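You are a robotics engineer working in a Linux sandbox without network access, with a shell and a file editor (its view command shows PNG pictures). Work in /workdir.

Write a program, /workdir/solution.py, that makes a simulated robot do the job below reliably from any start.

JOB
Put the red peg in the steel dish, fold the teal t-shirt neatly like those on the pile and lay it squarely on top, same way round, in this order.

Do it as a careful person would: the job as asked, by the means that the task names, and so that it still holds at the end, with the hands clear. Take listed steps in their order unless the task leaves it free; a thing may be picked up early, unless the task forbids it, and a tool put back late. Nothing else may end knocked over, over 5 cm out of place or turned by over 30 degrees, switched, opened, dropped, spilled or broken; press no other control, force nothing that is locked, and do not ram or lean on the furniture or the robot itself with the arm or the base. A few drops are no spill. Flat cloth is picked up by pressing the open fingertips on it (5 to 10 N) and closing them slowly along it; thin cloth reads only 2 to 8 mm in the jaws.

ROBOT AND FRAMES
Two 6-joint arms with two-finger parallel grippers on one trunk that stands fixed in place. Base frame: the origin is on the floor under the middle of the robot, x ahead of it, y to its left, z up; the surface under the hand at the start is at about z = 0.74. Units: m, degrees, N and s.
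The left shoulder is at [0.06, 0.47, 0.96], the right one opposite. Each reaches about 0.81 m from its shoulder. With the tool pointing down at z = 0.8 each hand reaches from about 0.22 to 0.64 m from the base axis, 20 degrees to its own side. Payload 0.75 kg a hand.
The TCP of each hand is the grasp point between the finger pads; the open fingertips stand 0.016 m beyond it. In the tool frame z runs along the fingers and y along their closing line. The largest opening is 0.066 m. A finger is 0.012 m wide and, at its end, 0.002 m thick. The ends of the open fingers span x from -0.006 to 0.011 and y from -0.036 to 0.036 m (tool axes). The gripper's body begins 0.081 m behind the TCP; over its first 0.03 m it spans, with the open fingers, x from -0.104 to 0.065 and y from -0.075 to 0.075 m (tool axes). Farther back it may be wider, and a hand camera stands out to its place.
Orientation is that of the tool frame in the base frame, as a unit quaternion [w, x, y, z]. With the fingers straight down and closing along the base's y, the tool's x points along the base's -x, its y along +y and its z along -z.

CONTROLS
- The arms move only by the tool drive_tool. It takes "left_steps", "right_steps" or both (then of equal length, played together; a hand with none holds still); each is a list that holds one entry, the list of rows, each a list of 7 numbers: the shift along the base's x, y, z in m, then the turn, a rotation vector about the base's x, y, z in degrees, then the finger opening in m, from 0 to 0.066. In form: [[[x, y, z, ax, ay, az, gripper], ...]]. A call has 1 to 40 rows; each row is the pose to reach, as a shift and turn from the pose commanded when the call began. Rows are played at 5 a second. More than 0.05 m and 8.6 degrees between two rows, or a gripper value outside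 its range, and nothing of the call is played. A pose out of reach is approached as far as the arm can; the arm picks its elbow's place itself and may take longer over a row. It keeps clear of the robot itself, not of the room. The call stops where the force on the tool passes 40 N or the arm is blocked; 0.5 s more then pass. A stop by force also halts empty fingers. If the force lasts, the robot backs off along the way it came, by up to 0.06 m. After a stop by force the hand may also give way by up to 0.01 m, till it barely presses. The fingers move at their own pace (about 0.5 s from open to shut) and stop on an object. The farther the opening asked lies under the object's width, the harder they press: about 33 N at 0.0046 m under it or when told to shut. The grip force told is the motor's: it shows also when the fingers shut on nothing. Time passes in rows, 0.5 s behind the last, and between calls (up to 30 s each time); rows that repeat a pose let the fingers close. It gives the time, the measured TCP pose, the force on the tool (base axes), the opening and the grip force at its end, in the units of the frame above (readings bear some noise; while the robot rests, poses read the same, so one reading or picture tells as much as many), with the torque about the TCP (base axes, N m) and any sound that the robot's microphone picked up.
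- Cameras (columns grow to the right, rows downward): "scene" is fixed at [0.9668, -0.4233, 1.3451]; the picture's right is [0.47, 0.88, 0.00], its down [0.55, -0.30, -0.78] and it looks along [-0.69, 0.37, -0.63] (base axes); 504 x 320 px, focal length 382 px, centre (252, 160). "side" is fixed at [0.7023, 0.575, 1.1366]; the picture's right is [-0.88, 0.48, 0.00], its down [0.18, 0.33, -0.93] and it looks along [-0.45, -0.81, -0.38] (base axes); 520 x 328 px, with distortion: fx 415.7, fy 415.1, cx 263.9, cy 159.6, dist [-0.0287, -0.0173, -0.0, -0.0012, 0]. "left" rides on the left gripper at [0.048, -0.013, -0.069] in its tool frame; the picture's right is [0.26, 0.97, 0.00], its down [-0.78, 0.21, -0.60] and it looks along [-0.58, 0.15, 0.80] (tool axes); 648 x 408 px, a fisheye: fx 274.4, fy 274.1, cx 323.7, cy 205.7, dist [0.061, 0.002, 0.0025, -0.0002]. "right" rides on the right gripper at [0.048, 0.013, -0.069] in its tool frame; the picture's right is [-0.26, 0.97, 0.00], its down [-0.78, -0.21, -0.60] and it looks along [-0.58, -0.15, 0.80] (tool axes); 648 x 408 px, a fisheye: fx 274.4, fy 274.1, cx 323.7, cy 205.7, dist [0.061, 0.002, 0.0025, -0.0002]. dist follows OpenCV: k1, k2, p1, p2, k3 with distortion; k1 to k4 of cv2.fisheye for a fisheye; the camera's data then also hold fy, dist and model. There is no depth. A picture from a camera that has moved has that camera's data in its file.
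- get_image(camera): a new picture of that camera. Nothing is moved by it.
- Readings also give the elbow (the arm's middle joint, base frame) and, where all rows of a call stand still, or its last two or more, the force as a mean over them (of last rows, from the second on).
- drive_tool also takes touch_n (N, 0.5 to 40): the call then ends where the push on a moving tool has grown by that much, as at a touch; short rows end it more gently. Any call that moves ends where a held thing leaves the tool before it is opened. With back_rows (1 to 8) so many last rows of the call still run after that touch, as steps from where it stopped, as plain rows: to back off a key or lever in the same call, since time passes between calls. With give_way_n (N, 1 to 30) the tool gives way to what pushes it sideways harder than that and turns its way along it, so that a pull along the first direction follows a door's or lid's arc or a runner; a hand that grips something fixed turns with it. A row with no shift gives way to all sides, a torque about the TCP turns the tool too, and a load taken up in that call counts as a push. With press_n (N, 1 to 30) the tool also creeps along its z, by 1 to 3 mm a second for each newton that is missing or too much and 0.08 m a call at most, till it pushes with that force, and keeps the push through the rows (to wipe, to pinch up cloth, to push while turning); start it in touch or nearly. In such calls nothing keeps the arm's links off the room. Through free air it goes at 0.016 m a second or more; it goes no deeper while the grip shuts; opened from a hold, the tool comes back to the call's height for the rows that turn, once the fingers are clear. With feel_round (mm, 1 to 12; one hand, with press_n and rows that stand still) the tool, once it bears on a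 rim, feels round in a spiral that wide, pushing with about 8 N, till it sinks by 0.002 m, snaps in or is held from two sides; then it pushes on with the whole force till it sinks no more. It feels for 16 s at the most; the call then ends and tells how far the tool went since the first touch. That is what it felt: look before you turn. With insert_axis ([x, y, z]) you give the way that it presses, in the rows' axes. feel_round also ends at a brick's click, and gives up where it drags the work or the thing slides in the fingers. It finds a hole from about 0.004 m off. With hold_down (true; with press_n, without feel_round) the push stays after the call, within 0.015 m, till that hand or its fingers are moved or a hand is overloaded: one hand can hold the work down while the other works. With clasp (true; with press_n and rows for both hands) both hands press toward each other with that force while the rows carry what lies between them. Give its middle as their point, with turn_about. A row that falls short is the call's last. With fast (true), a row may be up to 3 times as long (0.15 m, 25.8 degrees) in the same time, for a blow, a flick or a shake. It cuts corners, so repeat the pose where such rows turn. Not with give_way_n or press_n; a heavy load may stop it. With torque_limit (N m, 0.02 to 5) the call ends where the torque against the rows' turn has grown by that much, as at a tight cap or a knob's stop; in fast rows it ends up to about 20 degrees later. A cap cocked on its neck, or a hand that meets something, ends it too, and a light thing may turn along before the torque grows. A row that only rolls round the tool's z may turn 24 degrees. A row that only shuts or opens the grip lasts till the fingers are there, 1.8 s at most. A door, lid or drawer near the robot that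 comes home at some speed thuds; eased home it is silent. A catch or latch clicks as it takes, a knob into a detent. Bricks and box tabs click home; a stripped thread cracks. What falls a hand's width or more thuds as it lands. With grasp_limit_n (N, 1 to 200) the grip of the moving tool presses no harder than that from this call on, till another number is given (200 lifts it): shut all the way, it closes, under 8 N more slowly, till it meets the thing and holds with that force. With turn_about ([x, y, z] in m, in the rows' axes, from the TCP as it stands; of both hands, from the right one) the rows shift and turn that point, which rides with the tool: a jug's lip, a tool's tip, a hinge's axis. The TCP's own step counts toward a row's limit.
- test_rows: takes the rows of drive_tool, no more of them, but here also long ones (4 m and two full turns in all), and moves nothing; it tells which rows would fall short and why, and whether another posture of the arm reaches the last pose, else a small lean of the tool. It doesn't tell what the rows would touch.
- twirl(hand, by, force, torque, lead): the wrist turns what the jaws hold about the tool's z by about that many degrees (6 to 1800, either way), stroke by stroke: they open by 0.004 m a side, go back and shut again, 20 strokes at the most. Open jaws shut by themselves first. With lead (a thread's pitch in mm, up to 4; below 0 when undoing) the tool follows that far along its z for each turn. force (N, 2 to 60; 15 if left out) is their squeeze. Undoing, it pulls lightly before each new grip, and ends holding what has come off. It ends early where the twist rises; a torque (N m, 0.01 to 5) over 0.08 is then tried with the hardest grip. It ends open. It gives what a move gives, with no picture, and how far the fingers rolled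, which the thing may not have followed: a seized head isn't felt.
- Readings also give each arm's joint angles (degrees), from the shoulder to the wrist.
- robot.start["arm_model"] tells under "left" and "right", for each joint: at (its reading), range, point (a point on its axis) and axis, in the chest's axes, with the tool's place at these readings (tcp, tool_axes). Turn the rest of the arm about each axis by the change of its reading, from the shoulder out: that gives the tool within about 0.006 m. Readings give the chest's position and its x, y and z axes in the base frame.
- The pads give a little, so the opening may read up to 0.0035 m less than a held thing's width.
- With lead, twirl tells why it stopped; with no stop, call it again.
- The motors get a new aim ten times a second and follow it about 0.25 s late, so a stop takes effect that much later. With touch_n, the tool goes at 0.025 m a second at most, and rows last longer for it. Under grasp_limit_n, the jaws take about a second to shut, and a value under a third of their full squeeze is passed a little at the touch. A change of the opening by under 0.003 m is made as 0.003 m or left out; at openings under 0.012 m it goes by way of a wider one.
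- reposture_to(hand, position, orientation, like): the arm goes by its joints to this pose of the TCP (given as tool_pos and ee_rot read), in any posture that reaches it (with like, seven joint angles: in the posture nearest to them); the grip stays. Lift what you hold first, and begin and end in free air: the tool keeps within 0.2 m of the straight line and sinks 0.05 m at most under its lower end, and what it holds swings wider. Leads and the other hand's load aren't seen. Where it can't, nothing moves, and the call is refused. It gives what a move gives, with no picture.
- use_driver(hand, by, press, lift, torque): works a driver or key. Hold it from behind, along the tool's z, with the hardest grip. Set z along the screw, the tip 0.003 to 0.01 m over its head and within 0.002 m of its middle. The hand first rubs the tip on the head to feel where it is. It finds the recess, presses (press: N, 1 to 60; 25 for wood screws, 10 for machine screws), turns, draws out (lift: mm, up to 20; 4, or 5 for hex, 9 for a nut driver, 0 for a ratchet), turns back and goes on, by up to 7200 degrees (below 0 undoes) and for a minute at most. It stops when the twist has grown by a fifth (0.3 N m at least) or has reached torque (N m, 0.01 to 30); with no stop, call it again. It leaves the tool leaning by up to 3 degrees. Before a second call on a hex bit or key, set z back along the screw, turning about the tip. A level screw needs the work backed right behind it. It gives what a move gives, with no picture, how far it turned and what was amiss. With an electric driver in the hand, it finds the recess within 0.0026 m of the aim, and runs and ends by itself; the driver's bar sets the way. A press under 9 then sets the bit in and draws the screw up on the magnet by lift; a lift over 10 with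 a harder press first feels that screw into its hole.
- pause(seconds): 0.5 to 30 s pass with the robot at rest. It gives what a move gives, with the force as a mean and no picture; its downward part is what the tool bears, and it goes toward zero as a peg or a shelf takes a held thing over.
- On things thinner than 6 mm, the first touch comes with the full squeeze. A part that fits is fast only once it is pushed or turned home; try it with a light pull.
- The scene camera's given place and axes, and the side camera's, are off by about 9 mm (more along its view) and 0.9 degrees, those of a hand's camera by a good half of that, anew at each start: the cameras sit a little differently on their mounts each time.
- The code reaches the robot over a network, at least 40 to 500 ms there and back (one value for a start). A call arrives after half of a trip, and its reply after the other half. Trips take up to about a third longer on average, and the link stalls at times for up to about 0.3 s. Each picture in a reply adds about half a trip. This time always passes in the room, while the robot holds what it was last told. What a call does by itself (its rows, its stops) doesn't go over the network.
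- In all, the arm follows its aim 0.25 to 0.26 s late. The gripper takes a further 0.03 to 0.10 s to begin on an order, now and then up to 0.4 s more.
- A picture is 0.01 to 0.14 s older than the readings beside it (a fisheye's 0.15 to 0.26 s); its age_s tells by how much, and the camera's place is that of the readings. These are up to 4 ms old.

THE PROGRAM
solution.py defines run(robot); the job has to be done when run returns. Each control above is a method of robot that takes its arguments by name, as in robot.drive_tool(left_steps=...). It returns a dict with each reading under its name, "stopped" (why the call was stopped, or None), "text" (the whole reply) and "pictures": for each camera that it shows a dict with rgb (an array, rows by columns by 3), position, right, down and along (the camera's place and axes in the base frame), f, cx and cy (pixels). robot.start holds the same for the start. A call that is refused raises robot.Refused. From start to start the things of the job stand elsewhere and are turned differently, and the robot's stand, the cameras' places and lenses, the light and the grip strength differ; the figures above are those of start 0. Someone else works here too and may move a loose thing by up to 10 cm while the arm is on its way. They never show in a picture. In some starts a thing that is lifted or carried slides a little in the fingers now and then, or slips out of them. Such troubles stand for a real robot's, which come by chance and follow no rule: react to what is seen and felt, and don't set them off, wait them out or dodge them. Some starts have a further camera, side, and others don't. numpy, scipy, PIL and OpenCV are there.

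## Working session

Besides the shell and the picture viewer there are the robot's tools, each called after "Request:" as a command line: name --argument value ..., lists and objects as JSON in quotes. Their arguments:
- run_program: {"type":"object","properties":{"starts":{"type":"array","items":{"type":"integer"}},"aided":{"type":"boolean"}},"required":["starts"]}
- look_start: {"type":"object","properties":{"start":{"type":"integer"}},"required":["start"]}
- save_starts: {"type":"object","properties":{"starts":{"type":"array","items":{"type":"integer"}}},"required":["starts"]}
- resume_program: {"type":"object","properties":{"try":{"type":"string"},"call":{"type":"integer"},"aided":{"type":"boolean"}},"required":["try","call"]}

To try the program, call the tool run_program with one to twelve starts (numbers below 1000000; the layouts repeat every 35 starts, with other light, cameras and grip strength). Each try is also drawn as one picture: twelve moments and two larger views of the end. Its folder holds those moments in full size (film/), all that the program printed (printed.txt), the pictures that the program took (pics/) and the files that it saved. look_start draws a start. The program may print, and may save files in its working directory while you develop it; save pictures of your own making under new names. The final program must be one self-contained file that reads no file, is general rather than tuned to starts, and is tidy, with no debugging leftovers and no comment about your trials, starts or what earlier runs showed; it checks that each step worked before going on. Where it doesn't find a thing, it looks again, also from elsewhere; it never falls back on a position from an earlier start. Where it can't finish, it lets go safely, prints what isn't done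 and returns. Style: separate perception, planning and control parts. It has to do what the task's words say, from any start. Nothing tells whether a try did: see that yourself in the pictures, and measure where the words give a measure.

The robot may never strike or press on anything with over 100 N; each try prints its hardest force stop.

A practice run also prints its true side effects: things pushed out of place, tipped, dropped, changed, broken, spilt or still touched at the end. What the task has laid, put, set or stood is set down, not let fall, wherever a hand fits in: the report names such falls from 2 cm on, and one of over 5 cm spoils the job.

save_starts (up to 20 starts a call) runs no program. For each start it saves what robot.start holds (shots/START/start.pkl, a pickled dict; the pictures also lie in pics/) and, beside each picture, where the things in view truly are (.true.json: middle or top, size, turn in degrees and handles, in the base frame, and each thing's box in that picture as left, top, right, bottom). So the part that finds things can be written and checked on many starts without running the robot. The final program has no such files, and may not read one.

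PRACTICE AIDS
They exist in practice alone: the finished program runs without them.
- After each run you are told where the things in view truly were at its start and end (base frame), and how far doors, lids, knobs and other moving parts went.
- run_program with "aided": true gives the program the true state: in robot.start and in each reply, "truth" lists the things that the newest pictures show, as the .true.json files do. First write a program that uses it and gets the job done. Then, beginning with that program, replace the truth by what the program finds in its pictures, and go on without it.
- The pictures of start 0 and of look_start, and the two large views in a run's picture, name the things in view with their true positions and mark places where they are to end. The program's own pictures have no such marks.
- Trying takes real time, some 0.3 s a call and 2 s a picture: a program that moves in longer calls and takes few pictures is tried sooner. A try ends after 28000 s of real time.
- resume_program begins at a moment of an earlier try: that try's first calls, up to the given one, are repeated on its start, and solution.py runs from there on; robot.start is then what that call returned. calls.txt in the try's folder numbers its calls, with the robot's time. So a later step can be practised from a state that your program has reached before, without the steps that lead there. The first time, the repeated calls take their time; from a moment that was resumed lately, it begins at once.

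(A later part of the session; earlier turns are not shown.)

View /workdir/viz/m1.png

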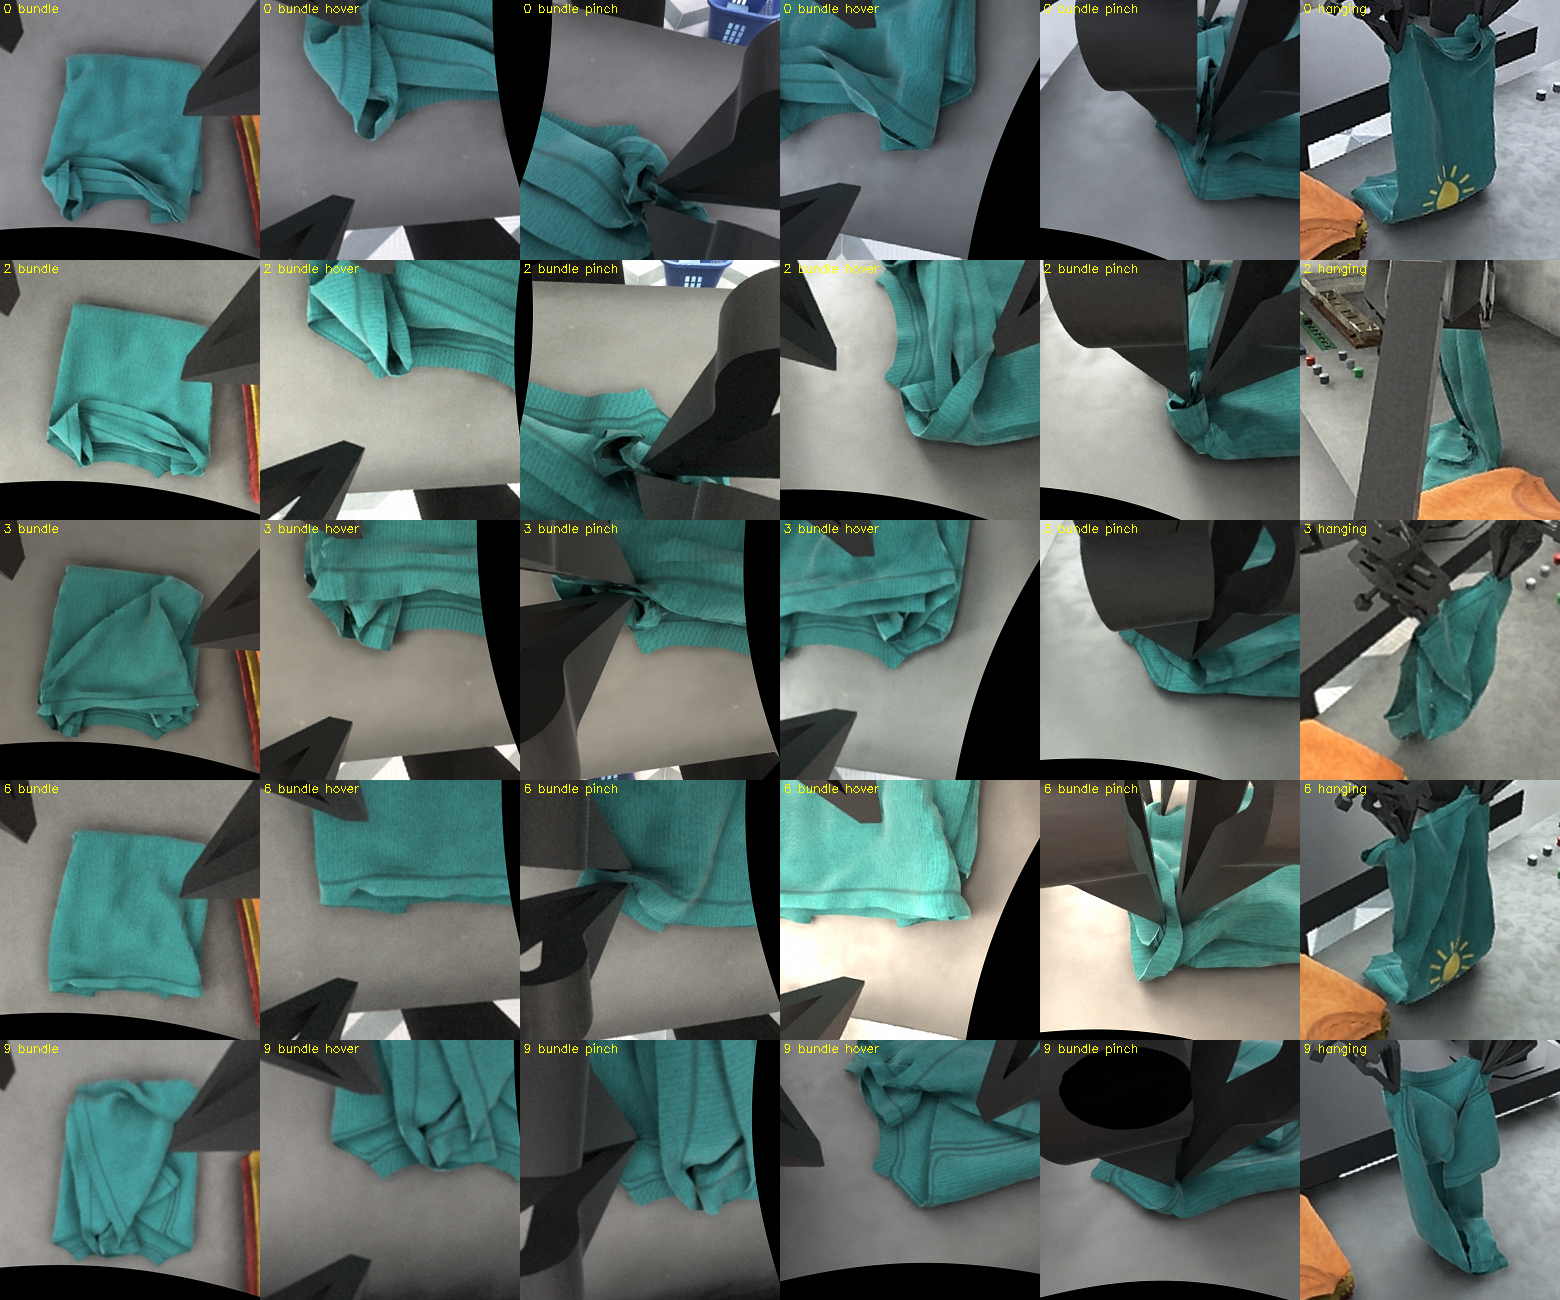

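```bash
cd /workdir; ls; wc -l src/*.py dev/*.py tools/*; cat src/00_head.py src/20_plan.py
```

```text
dev
pics
queue
runs
shots
solution.py
src
src_old11
src_old13
src_old14
src_old18
src_old19
src_old9
start0
tools
viz
   166 src/00_head.py
   350 src/10_see.py
    99 src/11_things.py
   181 src/20_plan.py
   150 src/30_ctl.py
   309 src/40_job.py
    18 dev/common.py
    69 dev/dbg.py
    27 dev/e1.py
    19 dev/e2.py
    46 dev/e3.py
    65 dev/e4.py
    11 dev/e5.py
    34 dev/fold.py
    46 dev/lib0.py
    64 dev/lib1.py
   134 dev/lib2.py
    32 dev/res.py
     1 dev/starts.py
     3 dev/var.py
    80 dev/x1.py
    34 dev/x2.py
    22 tools/crop.py
    40 tools/dry.py
    30 tools/fingerfit.py
    40 tools/fingerfit2.py
    28 tools/fitcam.py
    61 tools/geo.py
    12 tools/hand.py
    25 tools/kin.py
     8 tools/load.py
     2 tools/mk.sh
     9 tools/moment.py
    19 tools/montage.py
    16 tools/multi.py
    17 tools/perr.py
    16 tools/pinchres.py
     5 tools/q.py
    16 tools/sag.py
    10 tools/show.py
    29 tools/strip.py
    10 tools/stubs.py
    14 tools/t_cal.py
    20 tools/t_cal2.py
     9 tools/t_collar.py
    17 tools/t_half.py
     9 tools/t_peg.py
    10 tools/t_pile.py
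    10 tools/t_smoke.py
     7 tools/t_things.py
    14 tools/tab.py
    22 tools/top.py
    14 tools/views.py
  2499 total
"""Put the red peg in the steel dish, fold the teal t-shirt and lay it on the pile.

Parts: geometry, perception (pictures to outlines), planning (outlines to hand paths),
control (hand paths to robot calls) and the job itself, which checks each step.
"""
from collections import namedtuple

import cv2
import numpy as np
from scipy.ndimage import map_coordinates
from scipy.optimize import least_squares
from scipy.spatial.transform import Rotation

HANDS = ("left", "right")
SIDE = {"left": 1, "right": -1}
TABLE = 0.74
OPEN = 0.066


class GiveUp(Exception):
    """The job cannot be carried on."""


# ======================================================================================
# Geometry
# ======================================================================================

Pose = namedtuple("Pose", "tcp axes opening")
FINGERTIP = np.array([0.0043, 0.0, 0.016])


def turn(rotation_vector):
    return Rotation.from_rotvec(rotation_vector, degrees=True).as_matrix()


def turn_between(start, end):
    return Rotation.from_matrix(end @ start.T).as_rotvec(degrees=True)


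def heading(degrees):
    return np.array([np.cos(np.radians(degrees)), np.sin(np.radians(degrees))])


def bearing(vector):
    return np.degrees(np.arctan2(vector[1], vector[0]))


def wrap(degrees, period=360.0):
    return (degrees + period / 2) % period - period / 2


class Frame:
    """A place and a direction on the table: s runs along it and t to its left."""

    def __init__(self, origin, angle):
        self.origin = np.array(origin[:2], float)
        self.angle = float(angle)
        self.along = heading(angle)
        self.across = heading(angle + 90)

    def __call__(self, s, t):
        return self.origin + s * self.along + t * self.across

    def place(self, points):
        return self.origin + np.asarray(points) @ np.array([self.along, self.across])

    def local(self, points):
        return (np.asarray(points)[..., :2] - self.origin) @ np.array([self.along, self.across]).T

    def moved(self, s, t, angle=0.0, pivot=(0.0, 0.0)):
        """This frame turned about one of its own points and shifted along its own axes."""
        centre = self(pivot[0] + s, pivot[1] + t)
        return Frame(centre - Frame((0, 0), self.angle + angle)(*pivot), self.angle + angle)


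def rectangle(s0, s1, t0, t1):
    return np.array([(s0, t0), (s1, t0), (s1, t1), (s0, t1)])


def rounded_rectangle(length, width, radius):
    corners = rectangle(radius - length / 2, length / 2 - radius, radius - width / 2, width / 2 - radius)
    return np.array([corner + radius * heading(180 + 90 * i + angle)
                     for i, corner in enumerate(corners) for angle in range(0, 91, 30)])


def cut(polygon, start, end):
    """The part of a polygon to the left of the line through two points."""
    offset, line = polygon - start, np.subtract(end, start)
    side = line[0] * offset[:, 1] - line[1] * offset[:, 0]
    kept = []
    for a, b, side_a, side_b in zip(polygon, np.roll(polygon, -1, 0), side, np.roll(side, -1)):
        if side_a >= 0:
            kept.append(a)
        if side_a * side_b < 0:
            kept.append(a + (b - a) * side_a / (side_a - side_b))
    return np.array(kept) if len(kept) > 2 else polygon


def outside_by(points, polygon):
    """Signed distance of points from an anticlockwise polygon, positive outside it."""
    edge = np.roll(polygon, -1, 0) - polygon
    offset = points[:, None] - polygon
    share = np.clip((offset * edge).sum(-1) / ((edge * edge).sum(-1) + 1e-12), 0, 1)
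    gap = np.linalg.norm(offset - share[..., None] * edge, axis=-1).min(1)
    straddles = (offset[..., 1] >= 0) != (offset[..., 1] >= edge[:, 1])
    left_of = (edge[:, 0] * offset[..., 1] - edge[:, 1] * offset[..., 0]) * edge[:, 1] > 0
    return np.where((straddles & left_of).sum(1) % 2 == 1, -gap, gap)


class Chain:
    """An arm's kinematics, from the model that the robot gives."""

    JOINTS = [0, 1, 3, 4, 5, 6]

    def __init__(self, start, hand):
        model, chest = start["arm_model"][hand], np.array(start["chest position"])
        self.zero, self.limits, self.points, self.axes = (
            np.array(model[key], float)[self.JOINTS] for key in ("at", "range", "point", "axis"))
        self.points += chest
        self.axes /= np.linalg.norm(self.axes, axis=1, keepdims=True)
        self.tcp = np.array(model["tcp"]) + chest
        self.tool = Rotation.from_matrix(np.array(model["tool_axes"]).T).as_matrix()

    def forward(self, joints):
        """The TCP, the tool's axes and their change (m and rad) for a radian of each joint."""
        rotation, shift, axes, points = np.eye(3), np.zeros(3), [], []
        for axis, point, step in zip(self.axes, self.points, turn(self.axes * (joints - self.zero)[:, None])):
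            axes.append(rotation @ axis)
            points.append(rotation @ point + shift)
            shift = shift + rotation @ (point - step @ point)
            rotation = rotation @ step
        tcp = rotation @ self.tcp + shift
        return tcp, rotation @ self.tool, np.vstack([np.cross(axes, tcp - np.array(points)).T, np.array(axes).T])

    def inverse(self, pose, joints):
        """Joint angles near the given ones for a pose, and by how far they miss it."""
        weight = np.repeat([1.0, 0.2], 3)
        for _ in range(60):
            tcp, axes, jacobian = self.forward(joints)
            miss = np.r_[pose.tcp - tcp, np.radians(turn_between(axes, pose.axes))] * weight
            if np.linalg.norm(miss) < 1e-4:
                break
            jacobian = jacobian * weight[:, None]
            pull = jacobian.T @ miss
            free = np.where(pull > 0, joints < self.limits[:, 1], joints > self.limits[:, 0])
            jacobian = jacobian * free
            damping = 1e-4 + 0.2 * np.linalg.norm(miss)
            step = np.degrees(np.linalg.solve(jacobian.T @ jacobian + damping * np.eye(6), jacobian.T @ miss))
            joints = np.clip(joints + step * min(1, 10 / np.abs(step).max()), *self.limits.T)
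        return joints, np.linalg.norm(miss)


def nudged(pose, change):
    """A pose changed by a shift (m) and a turn (rad)."""
    return Pose(pose.tcp + change[:3], turn(np.degrees(change[3:])) @ pose.axes, pose.opening)


def raised(pose, height):
    return pose._replace(tcp=pose.tcp + [0, 0, height])


def blend(a, b, share):
    return Pose(a.tcp + share * (b.tcp - a.tcp), turn(share * turn_between(a.axes, b.axes)) @ a.axes,
                a.opening + share * (b.opening - a.opening))


# ======================================================================================
# Planning
# ======================================================================================

SHOULDERS = {"left": np.array([0.06, 0.47, 0.96]), "right": np.array([0.06, -0.47, 0.96])}
# The arm's links, its elbow's lowest place from the shoulder (out, up) and the front edge of the base (x, z).
FOREARM, STRETCH, HAND_LENGTH = 0.299, 0.58, 0.194
LOW_ELBOW = (0.284, 0.115)
BASE_EDGE = (0.168, 0.905)
COLUMN_ROOM = 0.175
GRIPPER_BODY = np.array([(x, side * y, z) for x, y in ((-0.104, 0.04), (-0.03, 0.075), (0.065, 0.075))
                         for side in (-1, 1) for z in (-0.081, -0.111)])


def overreach(hand, pose):
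    """By how far a pose lies beyond the arm's easy reach."""
    wrist = pose.tcp - HAND_LENGTH * pose.axes[:, 2] - SHOULDERS[hand]
    drop = max(LOW_ELBOW[1] - wrist[2] + 0.012, 0)
    return max(np.linalg.norm(wrist) - STRETCH, np.hypot(np.hypot(*wrist[:2]) - LOW_ELBOW[0], drop) - FOREARM)


def meets_base(pose):
    corners = pose.tcp + GRIPPER_BODY @ pose.axes.T
    wrist = pose.tcp - HAND_LENGTH * pose.axes[:, 2]
    return (((corners[:, 0] < BASE_EDGE[0]) & (corners[:, 2] < BASE_EDGE[1])).any()
            or min(np.hypot(*(wrist - shoulder)[:2]) for shoulder in SHOULDERS.values()) < COLUMN_ROOM)


def tip_pose(spot, height, axes, opening):
    """The pose with the fingertips over a spot and the lowest of them so high above the table."""
    rise = 0.005 * abs(axes[2, 0]) + opening / 2 * abs(axes[2, 1])
    return Pose(np.r_[spot, TABLE + height + rise] - axes @ FINGERTIP, axes, opening)


def tool_axes(yaw, tilt=0.0, lean=0.0):
    """Fingers down, with the camera facing yaw; tilt swings them that way and lean to the left of it."""
    return Rotation.from_euler("ZYX", [yaw, -tilt, lean], degrees=True).as_matrix() @ np.diag([-1.0, 1.0, -1.0])


def hand_pose(spot, height, yaw, tilt=0.0, lean=0.0, opening=OPEN):
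    return tip_pose(spot, height, tool_axes(yaw, tilt, lean), opening)


def reaching_pose(hand, spot, height, axes, opening=0.0):
    """Like tip_pose, but slanted as far as is needed to reach the spot or to keep off the base."""
    away = heading(bearing(spot - SHOULDERS[hand][:2]))
    pose = tip_pose(spot, height, axes, opening)
    for _ in range(60):
        if overreach(hand, pose) > 0:
            slant = [away[1], -away[0], 0]
        elif meets_base(pose):
            slant = [0, 1, 0]
        else:
            break
        pose = tip_pose(spot, height, turn(slant) @ pose.axes, opening)
    return pose


def look_pose(hand, spot, yaw=0.0, height=0.3, opening=OPEN):
    """A pose from which the hand's camera shows the surroundings of a spot."""
    spot = np.array(spot) - 0.05 * height * heading(yaw)
    while overreach(hand, hand_pose(spot, height, yaw, -8)) > 0:
        spot = spot - 0.005 * heading(bearing(spot - SHOULDERS[hand][:2]))
    while meets_base(hand_pose(spot, height, yaw, -8)):
        spot = spot + [0.005, 0]
    return hand_pose(spot, height, yaw, -8, opening=opening)


def wrist_roll(hand, pose):
    """The last joint's angle for a pose with the fingers about straight down."""
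    wrist = pose.tcp - HAND_LENGTH * pose.axes[:, 2] - SHOULDERS[hand]
    return wrap(bearing(-pose.axes[:, 0]) - bearing(wrist))


def free_path(hand, start, end):
    """A way through free air on which the wrist does not roll past its stop, and a moment's rest."""
    half = blend(start, end, 0.5)
    if abs(wrap(wrist_roll(hand, half) - (wrist_roll(hand, start) + wrist_roll(hand, end)) / 2)) > 90:
        half = half._replace(axes=half.axes @ turn([0, 0, 180]))
    return [half, end, end, end]


def against_drift(hand, path):
    """A path offset for how a pressing hand drifts outward, creeps along its fingers and lags by friction."""
    tips = np.array([pose.tcp[:2] for pose in path])
    steps = np.diff(tips, axis=0, prepend=tips[:1])
    offsets = []
    for pose, tip, step in zip(path, tips, steps):
        reach = tip - SHOULDERS[hand][:2]
        offsets.append(0.004 * step / (np.linalg.norm(step) + 0.0005) - 0.016 * reach
                       - 0.065 * (reach @ reach) * pose.axes[:2, 2])
    return [pose._replace(tcp=pose.tcp + np.r_[offset, 0]) for pose, offset in zip(path, offsets)]


def slide_paths(start, end, spots, yaws, height, splay=0.0):
    """Paths of fingertips that press on cloth and take it from one frame to another."""
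    pivot = np.mean(list(spots.values()), 0)
    angle = wrap(end.angle - start.angle)
    shift = start.local(end(*pivot)) - pivot
    shares = np.linspace(0, 1, 1 + int(max(2, np.linalg.norm(shift) / 0.02, abs(angle) / 5.5)))
    frames = [start.moved(*shift * share, angle * share, pivot) for share in shares]
    return {hand: [reaching_pose(hand, frame(*(spot + 0.02 * share * (spot - pivot))), height,
                                 tool_axes(yaws[hand] + angle * share, 0, -SIDE[hand] * splay))
                   for frame, share in zip(frames, shares)]
            for hand, spot in spots.items()}


def spots_abreast(shirt, direction):
    """Two spots well inside a folded shirt, in line with a direction on the table."""
    line = heading(direction - shirt.frame.angle)
    room = np.array([shirt.folded_length / 2 - 0.036, shirt.width / 2 - 0.03])
    arm = line * min(room / (np.abs(line) + 1e-6))
    return {hand: shirt.frame.local(shirt.middle.origin) + SIDE[hand] * arm for hand in HANDS}


def push_path(pile, goal, tilts):
    """Where the open fingers come down beside a pile, and their path that takes it sideways to a goal."""
    start = pile.shirt.middle
    side = np.sign(start.local(goal.origin)[1])
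    contact = -side * (pile.shirt.width / 2 + 0.010)
    shares = np.linspace(0, 1, 2 + int(np.linalg.norm(goal.origin - start.origin) / 0.016))
    frames = [start.moved(*start.local(goal.origin) * share, wrap(goal.angle - start.angle) * share) for share in shares]
    path = [hand_pose(frame(0, contact), 0.004, frame.angle + 90 * side, np.interp(i, (0, 5), tilts))
            for i, frame in enumerate(frames)]
    return path[0]._replace(tcp=path[0].tcp - 0.010 * side * np.r_[start.across, 0]), path


class EdgeGrip:
    """A pinch across the cloth's edge: one finger pins the cloth, the other sweeps the edge against it.

    The camera faces along the edge, to the left (facing 1) or the right (-1) of the inward direction.
    """

    def __init__(self, hand, edge, inward, facing, bite, tilt=0.0, level=0.0, lean=0.0, sweep=0.015):
        self.hand, self.edge, self.inward, self.facing = hand, np.array(edge), inward, facing
        self.level, self.lean, self.opening = level, lean, min(bite + sweep, OPEN)
        self.spot = self.edge + bite * heading(inward)
        self.tilt = tilt
        while 0 <= self.tilt < 24 and overreach(hand, self.at_edge(0.0)) > 0:
            self.tilt += 1

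    def axes(self, tilt, lean, twist=0.0):
        """A positive lean points the fingers inward."""
        return tool_axes(self.inward + twist + 90 * self.facing, tilt, -self.facing * lean)

    def at_edge(self, height, shut=0.0):
        opening = self.opening * (1 - shut)
        return tip_pose(self.spot - opening / 2 * heading(self.inward), self.level + height,
                        self.axes(self.tilt, self.lean), opening)

    def carry(self, points, leans, twists=0.0, tilts=0.0):
        """Poses through points (x, y, height), the lean and the twist changing evenly between two values."""
        angles = (np.linspace(*np.broadcast_to(pair, 2), len(points)) for pair in (tilts, leans, twists))
        return [reaching_pose(self.hand, point[:2], point[2], self.axes(*angle))
                for point, *angle in zip(np.array(points), *angles)]


def arch(start, end, rise, heights):
    """Points on half an ellipse from one spot to another."""
    angles = np.linspace(0, np.pi, 13)[1:]
    shares = (1 - np.cos(angles)) / 2
    lift = rise * np.linalg.norm(end - start) / 2 * np.sin(angles)
    return np.c_[start + shares[:, None] * (end - start), np.interp(shares, (0, 1), heights) + lift]


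def descent(start, end, heights, sag):
    """Points from over one spot down to another, on a quarter ellipse or, with a sag of 1, on its chord."""
    shares = np.linspace(0, 1, 11)
    forward = np.sin(shares * np.pi / 2) * (1 - sag) + shares * sag
    down = (1 - np.cos(shares * np.pi / 2)) * (1 - sag) + shares * sag
    return np.c_[start + forward[:, None] * (end - start), np.interp(down, (0, 1), heights)]


def release_path(hand, pose, direction, opening, comb):
    """Open a little, comb the cloth's edge flat along a direction and rise."""
    tip = pose.tcp + pose.axes @ FINGERTIP
    height = tip[2] - TABLE - 0.005 * abs(pose.axes[2, 0])
    steps = [(0, 0)] * 3 + [(comb * share, 0) for share in (1 / 3, 2 / 3, 1)] + [(comb, 0.025), (comb, 0.06)]
    return [reaching_pose(hand, tip[:2] + along * direction, height + up, pose.axes, opening) for along, up in steps]
```

```bash
cd /workdir; cat src/30_ctl.py
```

```text
# ======================================================================================
# Control
# ======================================================================================

class Arm:
    """One arm: where it is, where it is aimed, and what must be commanded to get it there."""

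    # The joints trail their command by about this much (degrees), as their friction holds them back.
    LAG = np.array([0.25, 1.1, 0.9, 0.7, 0.6, 0.5])
    # A pressing hand stays behind its command by this much (m) times the square of its reach (m).
    GIVE = 0.065
    # A free hand sags by this much (m) times the square of its reach (m).
    SAG = 0.05

    def __init__(self, hand, start):
        self.hand = hand
        self.chain = Chain(start, hand)
        self.eye = HandEye()
        self.read(start)
        self.lag = np.zeros(6)
        self.sent = self.reading
        self.stay()

    def read(self, reply):
        w, x, y, z = reply[self.hand + "_ee_rot"]
        self.reading = Pose(np.array(reply[self.hand + "_tool_pos"], float),
                            Rotation.from_quat([x, y, z, w]).as_matrix(),
                            float(np.clip(reply[self.hand + "_width"], 0, OPEN)))
        self.joints = np.array(reply[self.hand + "_joint angles"], float)[Chain.JOINTS]
        self.jacobian = self.chain.forward(self.joints)[2]
        self.force = np.array(reply[self.hand + "_wrist_force"])

    @property
    def pose(self):
        return nudged(self.reading, self.eye.error(self.jacobian))

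    @property
    def tip(self):
        pose = self.pose
        return pose.tcp + pose.axes @ FINGERTIP

    def stay(self, opening=None):
        """Aim at where the hand is."""
        self.aim = self.pose._replace(opening=self.reading.opening if opening is None else opening)
        self.aim_joints, self.aim_jacobian = self.joints, self.jacobian

    def command_for(self, pose):
        """Aim at the next pose; gives the command that makes up for the arm's errors and friction."""
        told = nudged(pose, -self.eye.error(self.aim_jacobian))
        joints = self.chain.inverse(told, self.aim_joints)[0]
        self.lag = np.clip(self.lag + 2 * (joints - self.aim_joints), -self.LAG, self.LAG)
        self.aim, self.aim_joints, self.aim_jacobian = pose, joints, self.chain.forward(joints)[2]
        return nudged(pose, self.aim_jacobian @ np.radians(self.lag) - self.eye.error(self.aim_jacobian))

    def rows_for(self, poses):
        origin, reach, rows = self.sent, self.aim_jacobian[2, 1], []
        for pose in poses:
            command = self.command_for(pose)
            shift, twist = command.tcp - self.sent.tcp, turn_between(self.sent.axes, command.axes)
            shift *= min(1, 0.047 / (np.linalg.norm(shift) + 1e-9))
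            twist *= min(1, 8.4 / (np.linalg.norm(twist) + 1e-9))
            self.sent = nudged(self.sent, np.r_[shift, np.radians(twist)])
            row = raised(self.sent, self.SAG * (self.aim_jacobian[2, 1] ** 2 - reach ** 2))
            rows.append(np.r_[row.tcp - origin.tcp, turn_between(origin.axes, row.axes), np.clip(pose.opening, 0, OPEN)].tolist())
        return rows

    def learn(self, share):
        """Let later commands make up for a share of what the hand has missed its command by."""
        felt = nudged(self.reading, self.aim_jacobian @ np.radians(self.lag))
        miss = np.r_[felt.tcp - self.sent.tcp, np.radians(turn_between(self.sent.axes, felt.axes))]
        self.sent = nudged(self.sent, share * miss)

    def note_press(self):
        """Take in that pressing has carried the command on, beyond what the fingers touch."""
        along = self.sent.axes[:, 2]
        depth = self.GIVE * self.jacobian[2, 1] ** 2
        self.sent = self.sent._replace(tcp=self.sent.tcp + along * (depth - (self.sent.tcp - self.reading.tcp) @ along))


class Rig:
    """Both arms and their cameras."""

    def __init__(self, robot):
        self.robot = robot
        self.arms = {hand: Arm(hand, robot.start) for hand in HANDS}

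    def __getitem__(self, hand):
        return self.arms[hand]

    def _note(self, reply):
        self.reply = reply
        for arm in self.arms.values():
            arm.read(reply)

    def view(self, hand, reply=None):
        reply = reply or self.robot.get_image(camera=hand)
        self.shown = reply
        arm = self[hand]
        return View(reply["pictures"][hand], arm.reading, arm.jacobian, arm.eye)

    def go(self, poses):
        """Take hands to poses through free air."""
        return self.move({hand: free_path(hand, self[hand].aim, pose) for hand, pose in poses.items()})

    def look(self, poses):
        """Take hands to poses and give what their cameras show there."""
        self.go(poses)
        return [self.view(hand) for hand in poses]

    def move(self, paths, step=0.043, twist=8.0, trust=0.6, **options):
        """Move hands together along lists of poses of equal length; tells whether they got through."""
        paths = {hand: [self[hand].aim] + (path if isinstance(path, list) else [path]) for hand, path in paths.items()}
        poses = {hand: [] for hand in paths}
        for legs in zip(*(zip(path, path[1:]) for path in paths.values())):
            count = int(np.ceil(max(1, *(np.linalg.norm(b.tcp - a.tcp) / step for a, b in legs),
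                                    *(np.linalg.norm(turn_between(a.axes, b.axes)) / twist for a, b in legs)) - 1e-6))
            for hand, (a, b) in zip(paths, legs):
                poses[hand] += [blend(a, b, (k + 1) / count) for k in range(count)]
        for first in range(0, len(poses[next(iter(poses))]), 40):
            steps = {hand + "_steps": [self[hand].rows_for(poses[hand][first:first + 40])] for hand in poses}
            self._note(self.robot.drive_tool(**steps, **options))
            halted = bool(self.reply["stopped"]) or "out of reach" in self.reply["text"]
            for hand in poses:
                if halted:
                    self[hand].stay(self[hand].aim.opening)
                    self[hand].learn(1.0)
                elif "press_n" in options:
                    self[hand].note_press()
                else:
                    self[hand].learn(trust)
            if halted:
                return False
        return True

    def press_along(self, paths, force=7.0):
        """Come down to the paths' first poses, then follow the paths with a steady push."""
        self.move({hand: raised(path[0], 0.012) for hand, path in paths.items()})
        self.move({hand: path[0] for hand, path in paths.items()}, step=0.01, trust=0.0)
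        return self.move({hand: [path[0]] + against_drift(hand, [path[0]] * 3 + path) for hand, path in paths.items()},
                         press_n=force)

    def rise(self, hands, height, opening=None):
        """Lift hands straight up, with the same opening or another."""
        aims = {hand: self[hand].aim if opening is None else self[hand].aim._replace(opening=opening) for hand in hands}
        return self.move({hand: raised(aim, height) for hand, aim in aims.items()}, step=0.03, trust=0.9)

    def holds_cloth(self, hand):
        return 0.0008 < self[hand].reading.opening < 0.02
```

```bash
cd /workdir; cat src/40_job.py
```

```text
# ======================================================================================
# The job
# ======================================================================================

V = {}


class Job:
    def __init__(self, robot):
        self.rig = Rig(robot)
        self.shirt = self.pile = self.peg = self.dish = None

    # ---- Looking round ----

    def get_bearings(self):
        rig = self.rig
        tag('cal')
        views = [rig.view(hand, rig.robot.start) for hand in HANDS]
        for left, right in ((((0.32, 0.20), 0.27, 0, 0), ((0.30, -0.15), 0.27, 0, 0)),
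                            (((0.50, 0.22), 0.20, 0, 12), ((0.48, -0.14), 0.20, 20, 15)),
                            (((0.50, 0.27), 0.16, -80, 20), ((0.45, -0.10), 0.18, 80, 25)),
                            (((0.30, 0.30), 0.17, -60, 10), ((0.31, -0.05), 0.17, 60, 15))):
            views += rig.look({"left": hand_pose(*left), "right": hand_pose(*right)})
        for hand in HANDS:
            rig[hand].eye.mount = find_mount([view for view in views if view.eye is rig[hand].eye])
        self.shirt, quality = calibrate(views, [rig[hand].eye for hand in HANDS])
        show(self.shirt, quality)
        tag('side')
        views = [view for view in views if view.eye is rig["right"].eye]
        near = []
        for spot, yaw in (((0.33, -0.38), 80), ((0.40, -0.33), 0)):
            near += rig.look({"right": look_pose("right", spot, yaw, 0.32)})
        self.pile = find_pile(near + views[:2], self.shirt.scale)
        self.dish = find_dish(near + views)
        self.peg = find_peg(near + views, self.pile)
        report(self)

    # ---- The peg ----

    def pick_peg(self):
        rig = self.rig
        tag('peg')
        peg, yaw = self.peg, wrap(self.peg.angle - 20, 180) + 20
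        for height in (0.12, 0.05, 0.05, 0.05):
            views = rig.look({"right": reaching_pose("right", peg.origin, height, tool_axes(yaw), OPEN)})
            expected, peg = peg, find_peg(views, self.pile, peg.origin)
            if peg is None:
                rig.rise(["right"], 0.1)
                peg = find_peg(rig.look({"right": look_pose("right", expected.origin, -40, 0.2)}) + rig.look({"right": look_pose("right", expected.origin, 60, 0.2)}), self.pile, expected.origin)
                log('  PEG AGAIN', peg and peg.origin)
                yaw = wrap(peg.angle - 20, 180) + 20
                rig.go({"right": reaching_pose("right", peg.origin, 0.12, tool_axes(yaw), OPEN)})
                continue
            yaw = wrap(peg.angle - 20, 180) + 20 if height > 0.1 else yaw + wrap(peg.angle - yaw, 180)
            if height < 0.1 and np.linalg.norm(peg.origin - expected.origin) < 0.015:
                break
        grip = reaching_pose("right", peg.origin, 0.003, tool_axes(yaw), 0.04)
        rig.move({"right": raised(grip, 0.025)})
        rig.move({"right": grip}, step=0.01, trust=0.0)
        rig.move({"right": [grip._replace(opening=0.0)] * 3}, trust=0.0)
        held_at = rig["right"].tip[2] - TABLE
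        rig.rise(["right"], 0.10)
        return held_at

    def put_peg_in_dish(self):
        rig = self.rig
        held_at = self.pick_peg()
        tag('dish')
        views = rig.look({"right": look_pose("right", self.dish.origin + [-0.07, 0.13], 0, 0.14, 0.0)})
        self.dish = find_dish(views, self.dish.origin) or self.dish
        log('  dish score', find_dish.score); report(self)
        yaw = wrap(self.dish.angle + 45, 180) - 45
        down = reaching_pose("right", self.dish.origin, held_at + 0.006, tool_axes(yaw))
        rig.go({"right": raised(down, 0.07)})
        rig.view("right")
        rig.move({"right": down}, step=0.012, trust=0.0)
        rig.move({"right": [down._replace(opening=0.028)] * 3}, trust=0.0)
        rig.rise(["right"], 0.07)
        views = rig.look({"right": look_pose("right", self.dish.origin, yaw, 0.2)})
        self.peg, self.dish = find_peg(views, self.pile, self.dish.origin, TABLE + 0.004), find_dish(views, self.dish.origin)
        report(self)

    # ---- The shirt ----

    def find_shirt(self, name):
        tag(name)
        frame, first, last = self.shirt.frame, self.shirt.outline[:, 0].min(), self.shirt.outline[:, 0].max()
        views = self.rig.look({"left": look_pose("left", frame(max(last - 0.11, first + 0.28), 0.015), frame.angle - 90),
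                               "right": look_pose("right", frame(first + 0.025, 0.015), frame.angle - 90)})
        self.shirt, quality = search(views, self.shirt)
        show(self.shirt, quality)
        return views

    def slide(self, goal, spots, yaws, splay=0.0):
        paths = slide_paths(self.shirt.frame, goal, {hand: np.array(spot) for hand, spot in spots.items()}, yaws, 0.006 + self.shirt.thickness ** 2 * 8, splay)
        self.rig.go({hand: raised(path[0], 0.1) for hand, path in paths.items()})
        self.rig.press_along(paths, V.get('sf', 6))
        self.rig.rise(HANDS, 0.06)
        self.shirt = self.shirt.but(goal)

    def pinch(self, places, name, lean=0.0, sweep=0.015, tilts={}):
        """Pinch the shirt's edge at places (point, inward angle, facing, bite); gives the grips and local frames."""
        rig, grips, frames = self.rig, {}, {}

        def grip_in(hand, frame, extra):
            point, inward, facing, bite = places[hand]
            return EdgeGrip(hand, frame(*point), frame.angle + inward, facing, bite + extra, tilts.get(hand, 0.0), 0.0, lean, sweep)

        hands = list(places)
        for extra in (0.0, 0.006, 0.012):
            tag(name + ' hover')
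            hover = {hand: grip_in(hand, frames.get(hand, self.shirt.frame), extra).at_edge(0.045 + self.shirt.thickness)
                     ._replace(opening=OPEN) for hand in hands}
            for hand, view in zip(hands, rig.look(hover)):
                frames[hand] = align([view], self.shirt, places[hand][0], 0.015, 0.003)[0].frame
                grips[hand] = grip_in(hand, frames[hand], extra)
                log('  local', hand, ((frames[hand](*places[hand][0]) - self.shirt.frame(*places[hand][0])) * 1000).round())
            rig.move({hand: grips[hand].at_edge(0.02 + self.shirt.thickness) for hand in hands})
            rig.press_along({hand: [grips[hand].at_edge(0.006 + self.shirt.thickness / 5, shut) for shut in np.linspace(0, 1, 9)]
                             for hand in hands}, V.get('hf', 7) if name == 'half' else 7)
            tag(name + ' pinch'); [rig.view(hand) for hand in hands]
            hands = [hand for hand in hands if not rig.holds_cloth(hand)]
            if not hands:
                return grips, frames
            log('  MISSED', hands)
            rig.rise(hands, 0.04, 0.02)
        raise GiveUp("the cloth does not stay in the fingers")

    def fold_side(self, side, name):
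        rig, k = self.rig, self.shirt.scale
        half = 0.0945
        mirror = {"left": half + V.get('wl', 0.013), "right": half + V.get('wr', 0.011)}
        bite = V.get('bite', 0.036)
        places = {"left": ((0.30 * k, side * 0.237 * k), -side * 90, -side, V.get('bl', bite)),
                  "right": ((0.025, side * 0.167 * k), -side * 90, side, bite)}
        grips, frames = self.pinch(places, name)
        paths = {}
        for hand, grip in grips.items():
            s, t = frames[hand].local(grip.spot)
            points = arch(grip.spot, frames[hand](s, 2 * side * mirror[hand] - t), V.get('rise', 0.7), (0.008, V.get('z1', 0.018)))
            paths[hand] = grip.carry(points, (0, -V.get('l1', 15)), 0, (grip.tilt, 0))
        rig.move({hand: path[:6] for hand, path in paths.items()}, step=0.03, trust=0.9)
        rig.move({hand: path[6:] for hand, path in paths.items()}, step=0.03)
        tag(name + ' over'); [rig.view(hand) for hand in HANDS]
        rig.move({hand: release_path(hand, rig[hand].aim, -side * self.shirt.frame.across, V.get('gr', 0.014), V.get('comb', 0.03)) for hand in HANDS})
        self.shirt = self.shirt.but(**{"left" if side > 0 else "right": side * np.array([half - 0.01, half])})

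    def fold_in_half(self):
        rig, shirt = self.rig, self.shirt
        middle = (shirt.folds["left"] + shirt.folds["right"]) / 2
        bite, apart = V.get('hb', 0.02), V.get('ht', 0.072)
        places = {"left": ((0.0, middle[0] + apart - 0.003), 6, 1, bite), "right": ((0.0, middle[0] - apart), 0, -1, bite)}
        rig.go({"left": hand_pose(shirt.frame(0.03, middle[0] + apart), 0.17, shirt.frame.angle + 90, -13),
                "right": hand_pose(shirt.frame(0.0, -0.19), 0.17, shirt.frame.angle - 90, -13)})
        grips, frames = self.pinch(places, 'half', tilts=dict.fromkeys(HANDS, -13))
        top = V.get('H', 0.26)
        centre = np.mean([grip.spot for grip in grips.values()], 0)
        pull = -V.get('pull', 0.1) * shirt.frame.along
        spread = V.get('spread', 0.009)
        spots = {hand: grip.spot + side * spread * shirt.frame.across for (hand, grip), side in zip(grips.items(), (1, -1))}
        rig.move({hand: grip.carry(descent(spots[hand] + pull, spots[hand], (top, 0.014), 0.0)[::-1], 0, 0, grip.tilt)
                  for hand, grip in grips.items()}, step=0.03, trust=0.9)
        tag('half lifted'); scene(rig)
        views = [rig.view(hand) for hand in HANDS]
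        drag = top - 0.1 - pull @ shirt.frame.along
        far = (0.44 * shirt.scale, middle[1])
        found, quality = max((align(views, shirt.but(shirt.frame.moved(-drag - more, 0)), far, 0.03, 0.003, radius=0.11, swivel=V.get('sw', 2))
                              for more in (-0.03, 0, 0.03)), key=lambda pair: pair[1])
        show(found, quality); log('  dragged', shirt.frame.local(found.frame.origin).round(3), 'guess', round(drag, 3), 'far', found.frame(*far).round(3))
        frame = found.frame.moved(0, (found.folds["left"][1] + found.folds["right"][1]) / 2)
        twist = wrap(frame.angle - shirt.frame.angle)
        land = V.get('land', 0.402) * shirt.scale
        paths = {}
        for (hand, grip), side in zip(grips.items(), (1, -1)):
            end = frame(land - bite, side * (np.linalg.norm(grip.spot - centre) + spread))
            points = descent(spots[hand] + pull, end, (top, V.get('hz', 0.028)), V.get('sag', 0.4))
            paths[hand] = grip.carry(points, (0, -V.get('hl', 10)), (0, twist + (8 if side > 0 else 0)), grip.tilt)
        rig.move(paths, step=0.03)
        tag('half over'); [rig.view(hand) for hand in HANDS]
        rig.move({hand: release_path(hand, rig[hand].aim, frame.along, 0.016, V.get('hcomb', 0.03)) for hand in HANDS})
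        rig.go({"left": hand_pose((0.38, 0.22), 0.25, -160), "right": hand_pose((0.42, -0.15), 0.25, -36)})
        self.shirt = Garment(frame, shirt.scale).folded(0.185, 0.235)

    # ---- The pile ----

    def look_at_pile(self, name):
        tag(name)
        seen = self.rig.look({"right": look_pose("right", self.pile.shirt.middle.origin + [0.03, 0], 0, 0.32)})
        found = find_pile(seen, self.shirt.scale, self.pile)
        log('  pile found', bool(found))
        self.pile = found or self.pile
        report(self)

    def push_pile(self, hand, goal, tilts):
        rig = self.rig
        approach, path = push_path(self.pile, goal, tilts)
        rig.go({hand: raised(approach, 0.11)})
        rig.move({hand: raised(approach, 0.025)}, step=0.03)
        rig.move({hand: approach}, step=0.012, trust=0.3)
        rig.view(hand)
        done = 0
        for _ in range(len(path) // 4 + 5):
            if done < len(path) and rig.move({hand: path[done:done + 4]}, trust=0.8):
                done += 4
            elif done < len(path):
                done = max(0, np.argmin([np.linalg.norm(pose.tcp - rig[hand].pose.tcp) for pose in path]) - 1)
        rig.view(hand); scene(rig)
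        back = path[-1]._replace(tcp=path[-1].tcp + approach.tcp - path[0].tcp)
        rig.move({hand: [back, raised(back, 0.12)]}, step=0.03)
        self.pile = self.pile.at(goal)

    def turn_bundle(self):
        rig, goal = self.rig, Frame(V.get('bc', (0.385, 0.10)), V.get('bh', 176))
        for _ in range(5):
            middle = self.shirt.middle
            angle, shift = wrap(goal.angle - middle.angle), goal.origin - middle.origin
            if abs(angle) < 14 and np.linalg.norm(shift) < 0.022:
                return
            tag('slide4')
            share = 1 / np.ceil(abs(angle) / V.get('mt', 66))
            angle, direction = angle * share, 85 - angle * share / 2
            spots = spots_abreast(self.shirt, direction)
            self.slide(Frame(middle.origin + share * shift, middle.angle + angle).moved(*-np.mean(list(spots.values()), 0)),
                       spots, dict.fromkeys(HANDS, direction - 90), 14)
            tag('turned')
            views = rig.look({"left": look_pose("left", self.shirt.middle.origin + [0.0, 0.04], -20, 0.25),
                              "right": look_pose("right", self.shirt.middle.origin + [0.0, -0.2], 0, 0.25)})
            self.shirt, quality = search(views, self.shirt.folded(0.185, 0.225), np.linspace(-angle - np.sign(angle) * 8, np.sign(angle) * 12, 25))
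            show(self.shirt, quality); log('  middle', self.shirt.middle.origin.round(3))

    def lay_on_pile(self):
        rig = self.rig
        tag('bundle')
        views = rig.look({"left": look_pose("left", self.shirt.middle.origin + [0.0, 0.03], -20, 0.25),
                          "right": look_pose("right", self.pile.shirt.middle.origin + [0.03, -0.03], 60, 0.3)})
        self.shirt, quality = align(views[:1], self.shirt, slack=0.006)
        show(self.shirt, quality)
        shirt, bite, apart = self.shirt, V.get('pb', 0.034), V.get('pt', 0.066)
        middle, top = (shirt.folds["left"][1] + shirt.folds["right"][1]) / 2, shirt.length - 0.01
        places = {hand: ((top, middle - SIDE[hand] * apart), 180, 1, bite) for hand in HANDS}
        tilts = {"left": -V.get('tl', 28), "right": V.get('tr', 10)}
        rig.go({hand: hand_pose(shirt.frame(*places[hand][0]), 0.17, shirt.frame.angle - 90, tilts[hand]) for hand in HANDS})
        grips, frames = self.pinch(places, 'bundle', lean=V.get('plean', 0), sweep=0.02, tilts=tilts)
        goal, level, length = self.pile.shirt.middle, self.pile.top - TABLE + 0.005, top - bite - np.mean(shirt.folds["waist"])
        twist, high, hang = wrap(goal.angle + 180 - shirt.frame.angle), level + length + 0.045, V.get('hang', -10)
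        centre, spread = np.mean([grip.spot for grip in grips.values()], 0), V.get('ps', 0.004)
        half = np.linalg.norm(grips["left"].spot - centre) + spread

        def carry(points, leans, twists):
            turned = np.array([heading(shirt.frame.angle + angle - 90) for angle in np.linspace(*np.broadcast_to(twists, 2), len(points))])
            return {hand: grip.carry(points + SIDE[hand] * half * lifted(turned, 0), leans, twists, grip.tilt)
                    for hand, grip in grips.items()}

        apex = centre - V.get('fwd', 0.07) * shirt.frame.along
        rig.move(carry(descent(apex, centre, (high, 0.015), 0.5)[::-1], (grips["left"].lean, 0), 0), step=0.03, trust=0.9)
        tag('hanging'); scene(rig); [rig.view(hand) for hand in HANDS]
        end = goal(length - shirt.folded_length / 2 + V.get('px', 0.004), 0)
        start = end - (length - V.get('inset', 0.012)) * goal.along
        rig.move(carry(lifted(np.linspace(apex, start, 9)[[*range(9), 8, 8]], high), (0, hang), (0, twist)), step=0.02)
        scene(rig)
        paths = carry(descent(start, end, (level + length - V.get('dip', 0.0), level + V.get('pz', 0.022)), V.get('psag', 0.4)), (hang, V.get('pl1', -10)), twist)
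        rig.move({hand: path[:6] for hand, path in paths.items()}, step=0.015)
        tag('laying'); scene(rig)
        rig.move({hand: path[6:] for hand, path in paths.items()}, step=0.02)
        tag('laid'); scene(rig); [rig.view(hand) for hand in HANDS]
        rig.move({hand: release_path(hand, rig[hand].aim, goal.along, V.get('pg', 0.022), V.get('pcomb', 0.03)) for hand in HANDS})
        tag('on pile')
        rig.go({"left": look_pose("left", goal.origin + [0.03, 0.3], 30, 0.2)})
        rig.look({"left": look_pose("left", goal.origin + [0.03, 0.25], -90, 0.22), "right": look_pose("right", goal.origin + [0.01, 0], 0, 0.32)})

    def move_to_pile(self):
        rig = self.rig
        self.turn_bundle()
        self.look_at_pile('pile')
        home = self.pile.shirt.middle
        self.push_pile("right", Frame(V.get('pc', (0.32, -0.14)), home.angle), (20, V.get('t1', 30)))
        self.look_at_pile('pile near')
        self.lay_on_pile()
        tag('return')
        near = self.pile.shirt.middle
        rig.go({"right": look_pose("right", near.origin + [0.03, -0.1], 0, 0.3)})
        self.push_pile("left", Frame(near.origin + (home.origin - near.origin) * (-0.205 - near.origin[1]) / (home.origin[1] - near.origin[1]), near.angle), (38, 38))
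        rig.go({"left": look_pose("left", (0.35, 0.3))})
        self.push_pile("right", home, (27, 36))
        tag('end')
        rig.rise(["right"], 0.08)
        rig.look({"right": look_pose("right", home.origin + [0.01, 0], 0, 0.32)})
        tag('endside'); rig.look({"right": hand_pose(home.origin + [0.03, 0.22], 0.14, 90, -15)}); scene(rig)

    def do(self):
        self.get_bearings()
        self.put_peg_in_dish()
        tag('slide1')
        self.slide(Frame((0.47, -0.10), 84), {"left": (0.35, 0.06), "right": (0.06, -0.07)}, {"left": -30, "right": 10})
        self.find_shirt('rot')
        self.fold_side(1, 'near')
        self.find_shirt('near')
        tag('slide2')
        self.slide(Frame((0.32, -0.11), 90), {"left": (0.39, -0.03), "right": (0.05, -0.025)}, {"left": -30, "right": 40})
        self.find_shirt('slid')
        self.fold_side(-1, 'far')
        self.find_shirt('far')
        tag('slide3')
        middle = np.mean([self.shirt.folds["left"][0], self.shirt.folds["right"][0]])
        self.slide(Frame((0.363, -0.09), 54), {"left": (0.415, 0.0), "right": (0.04, middle)}, {"left": 0, "right": 80})
        self.find_shirt('strip')
        self.fold_in_half()
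        self.find_shirt('half')
        self.move_to_pile()
```

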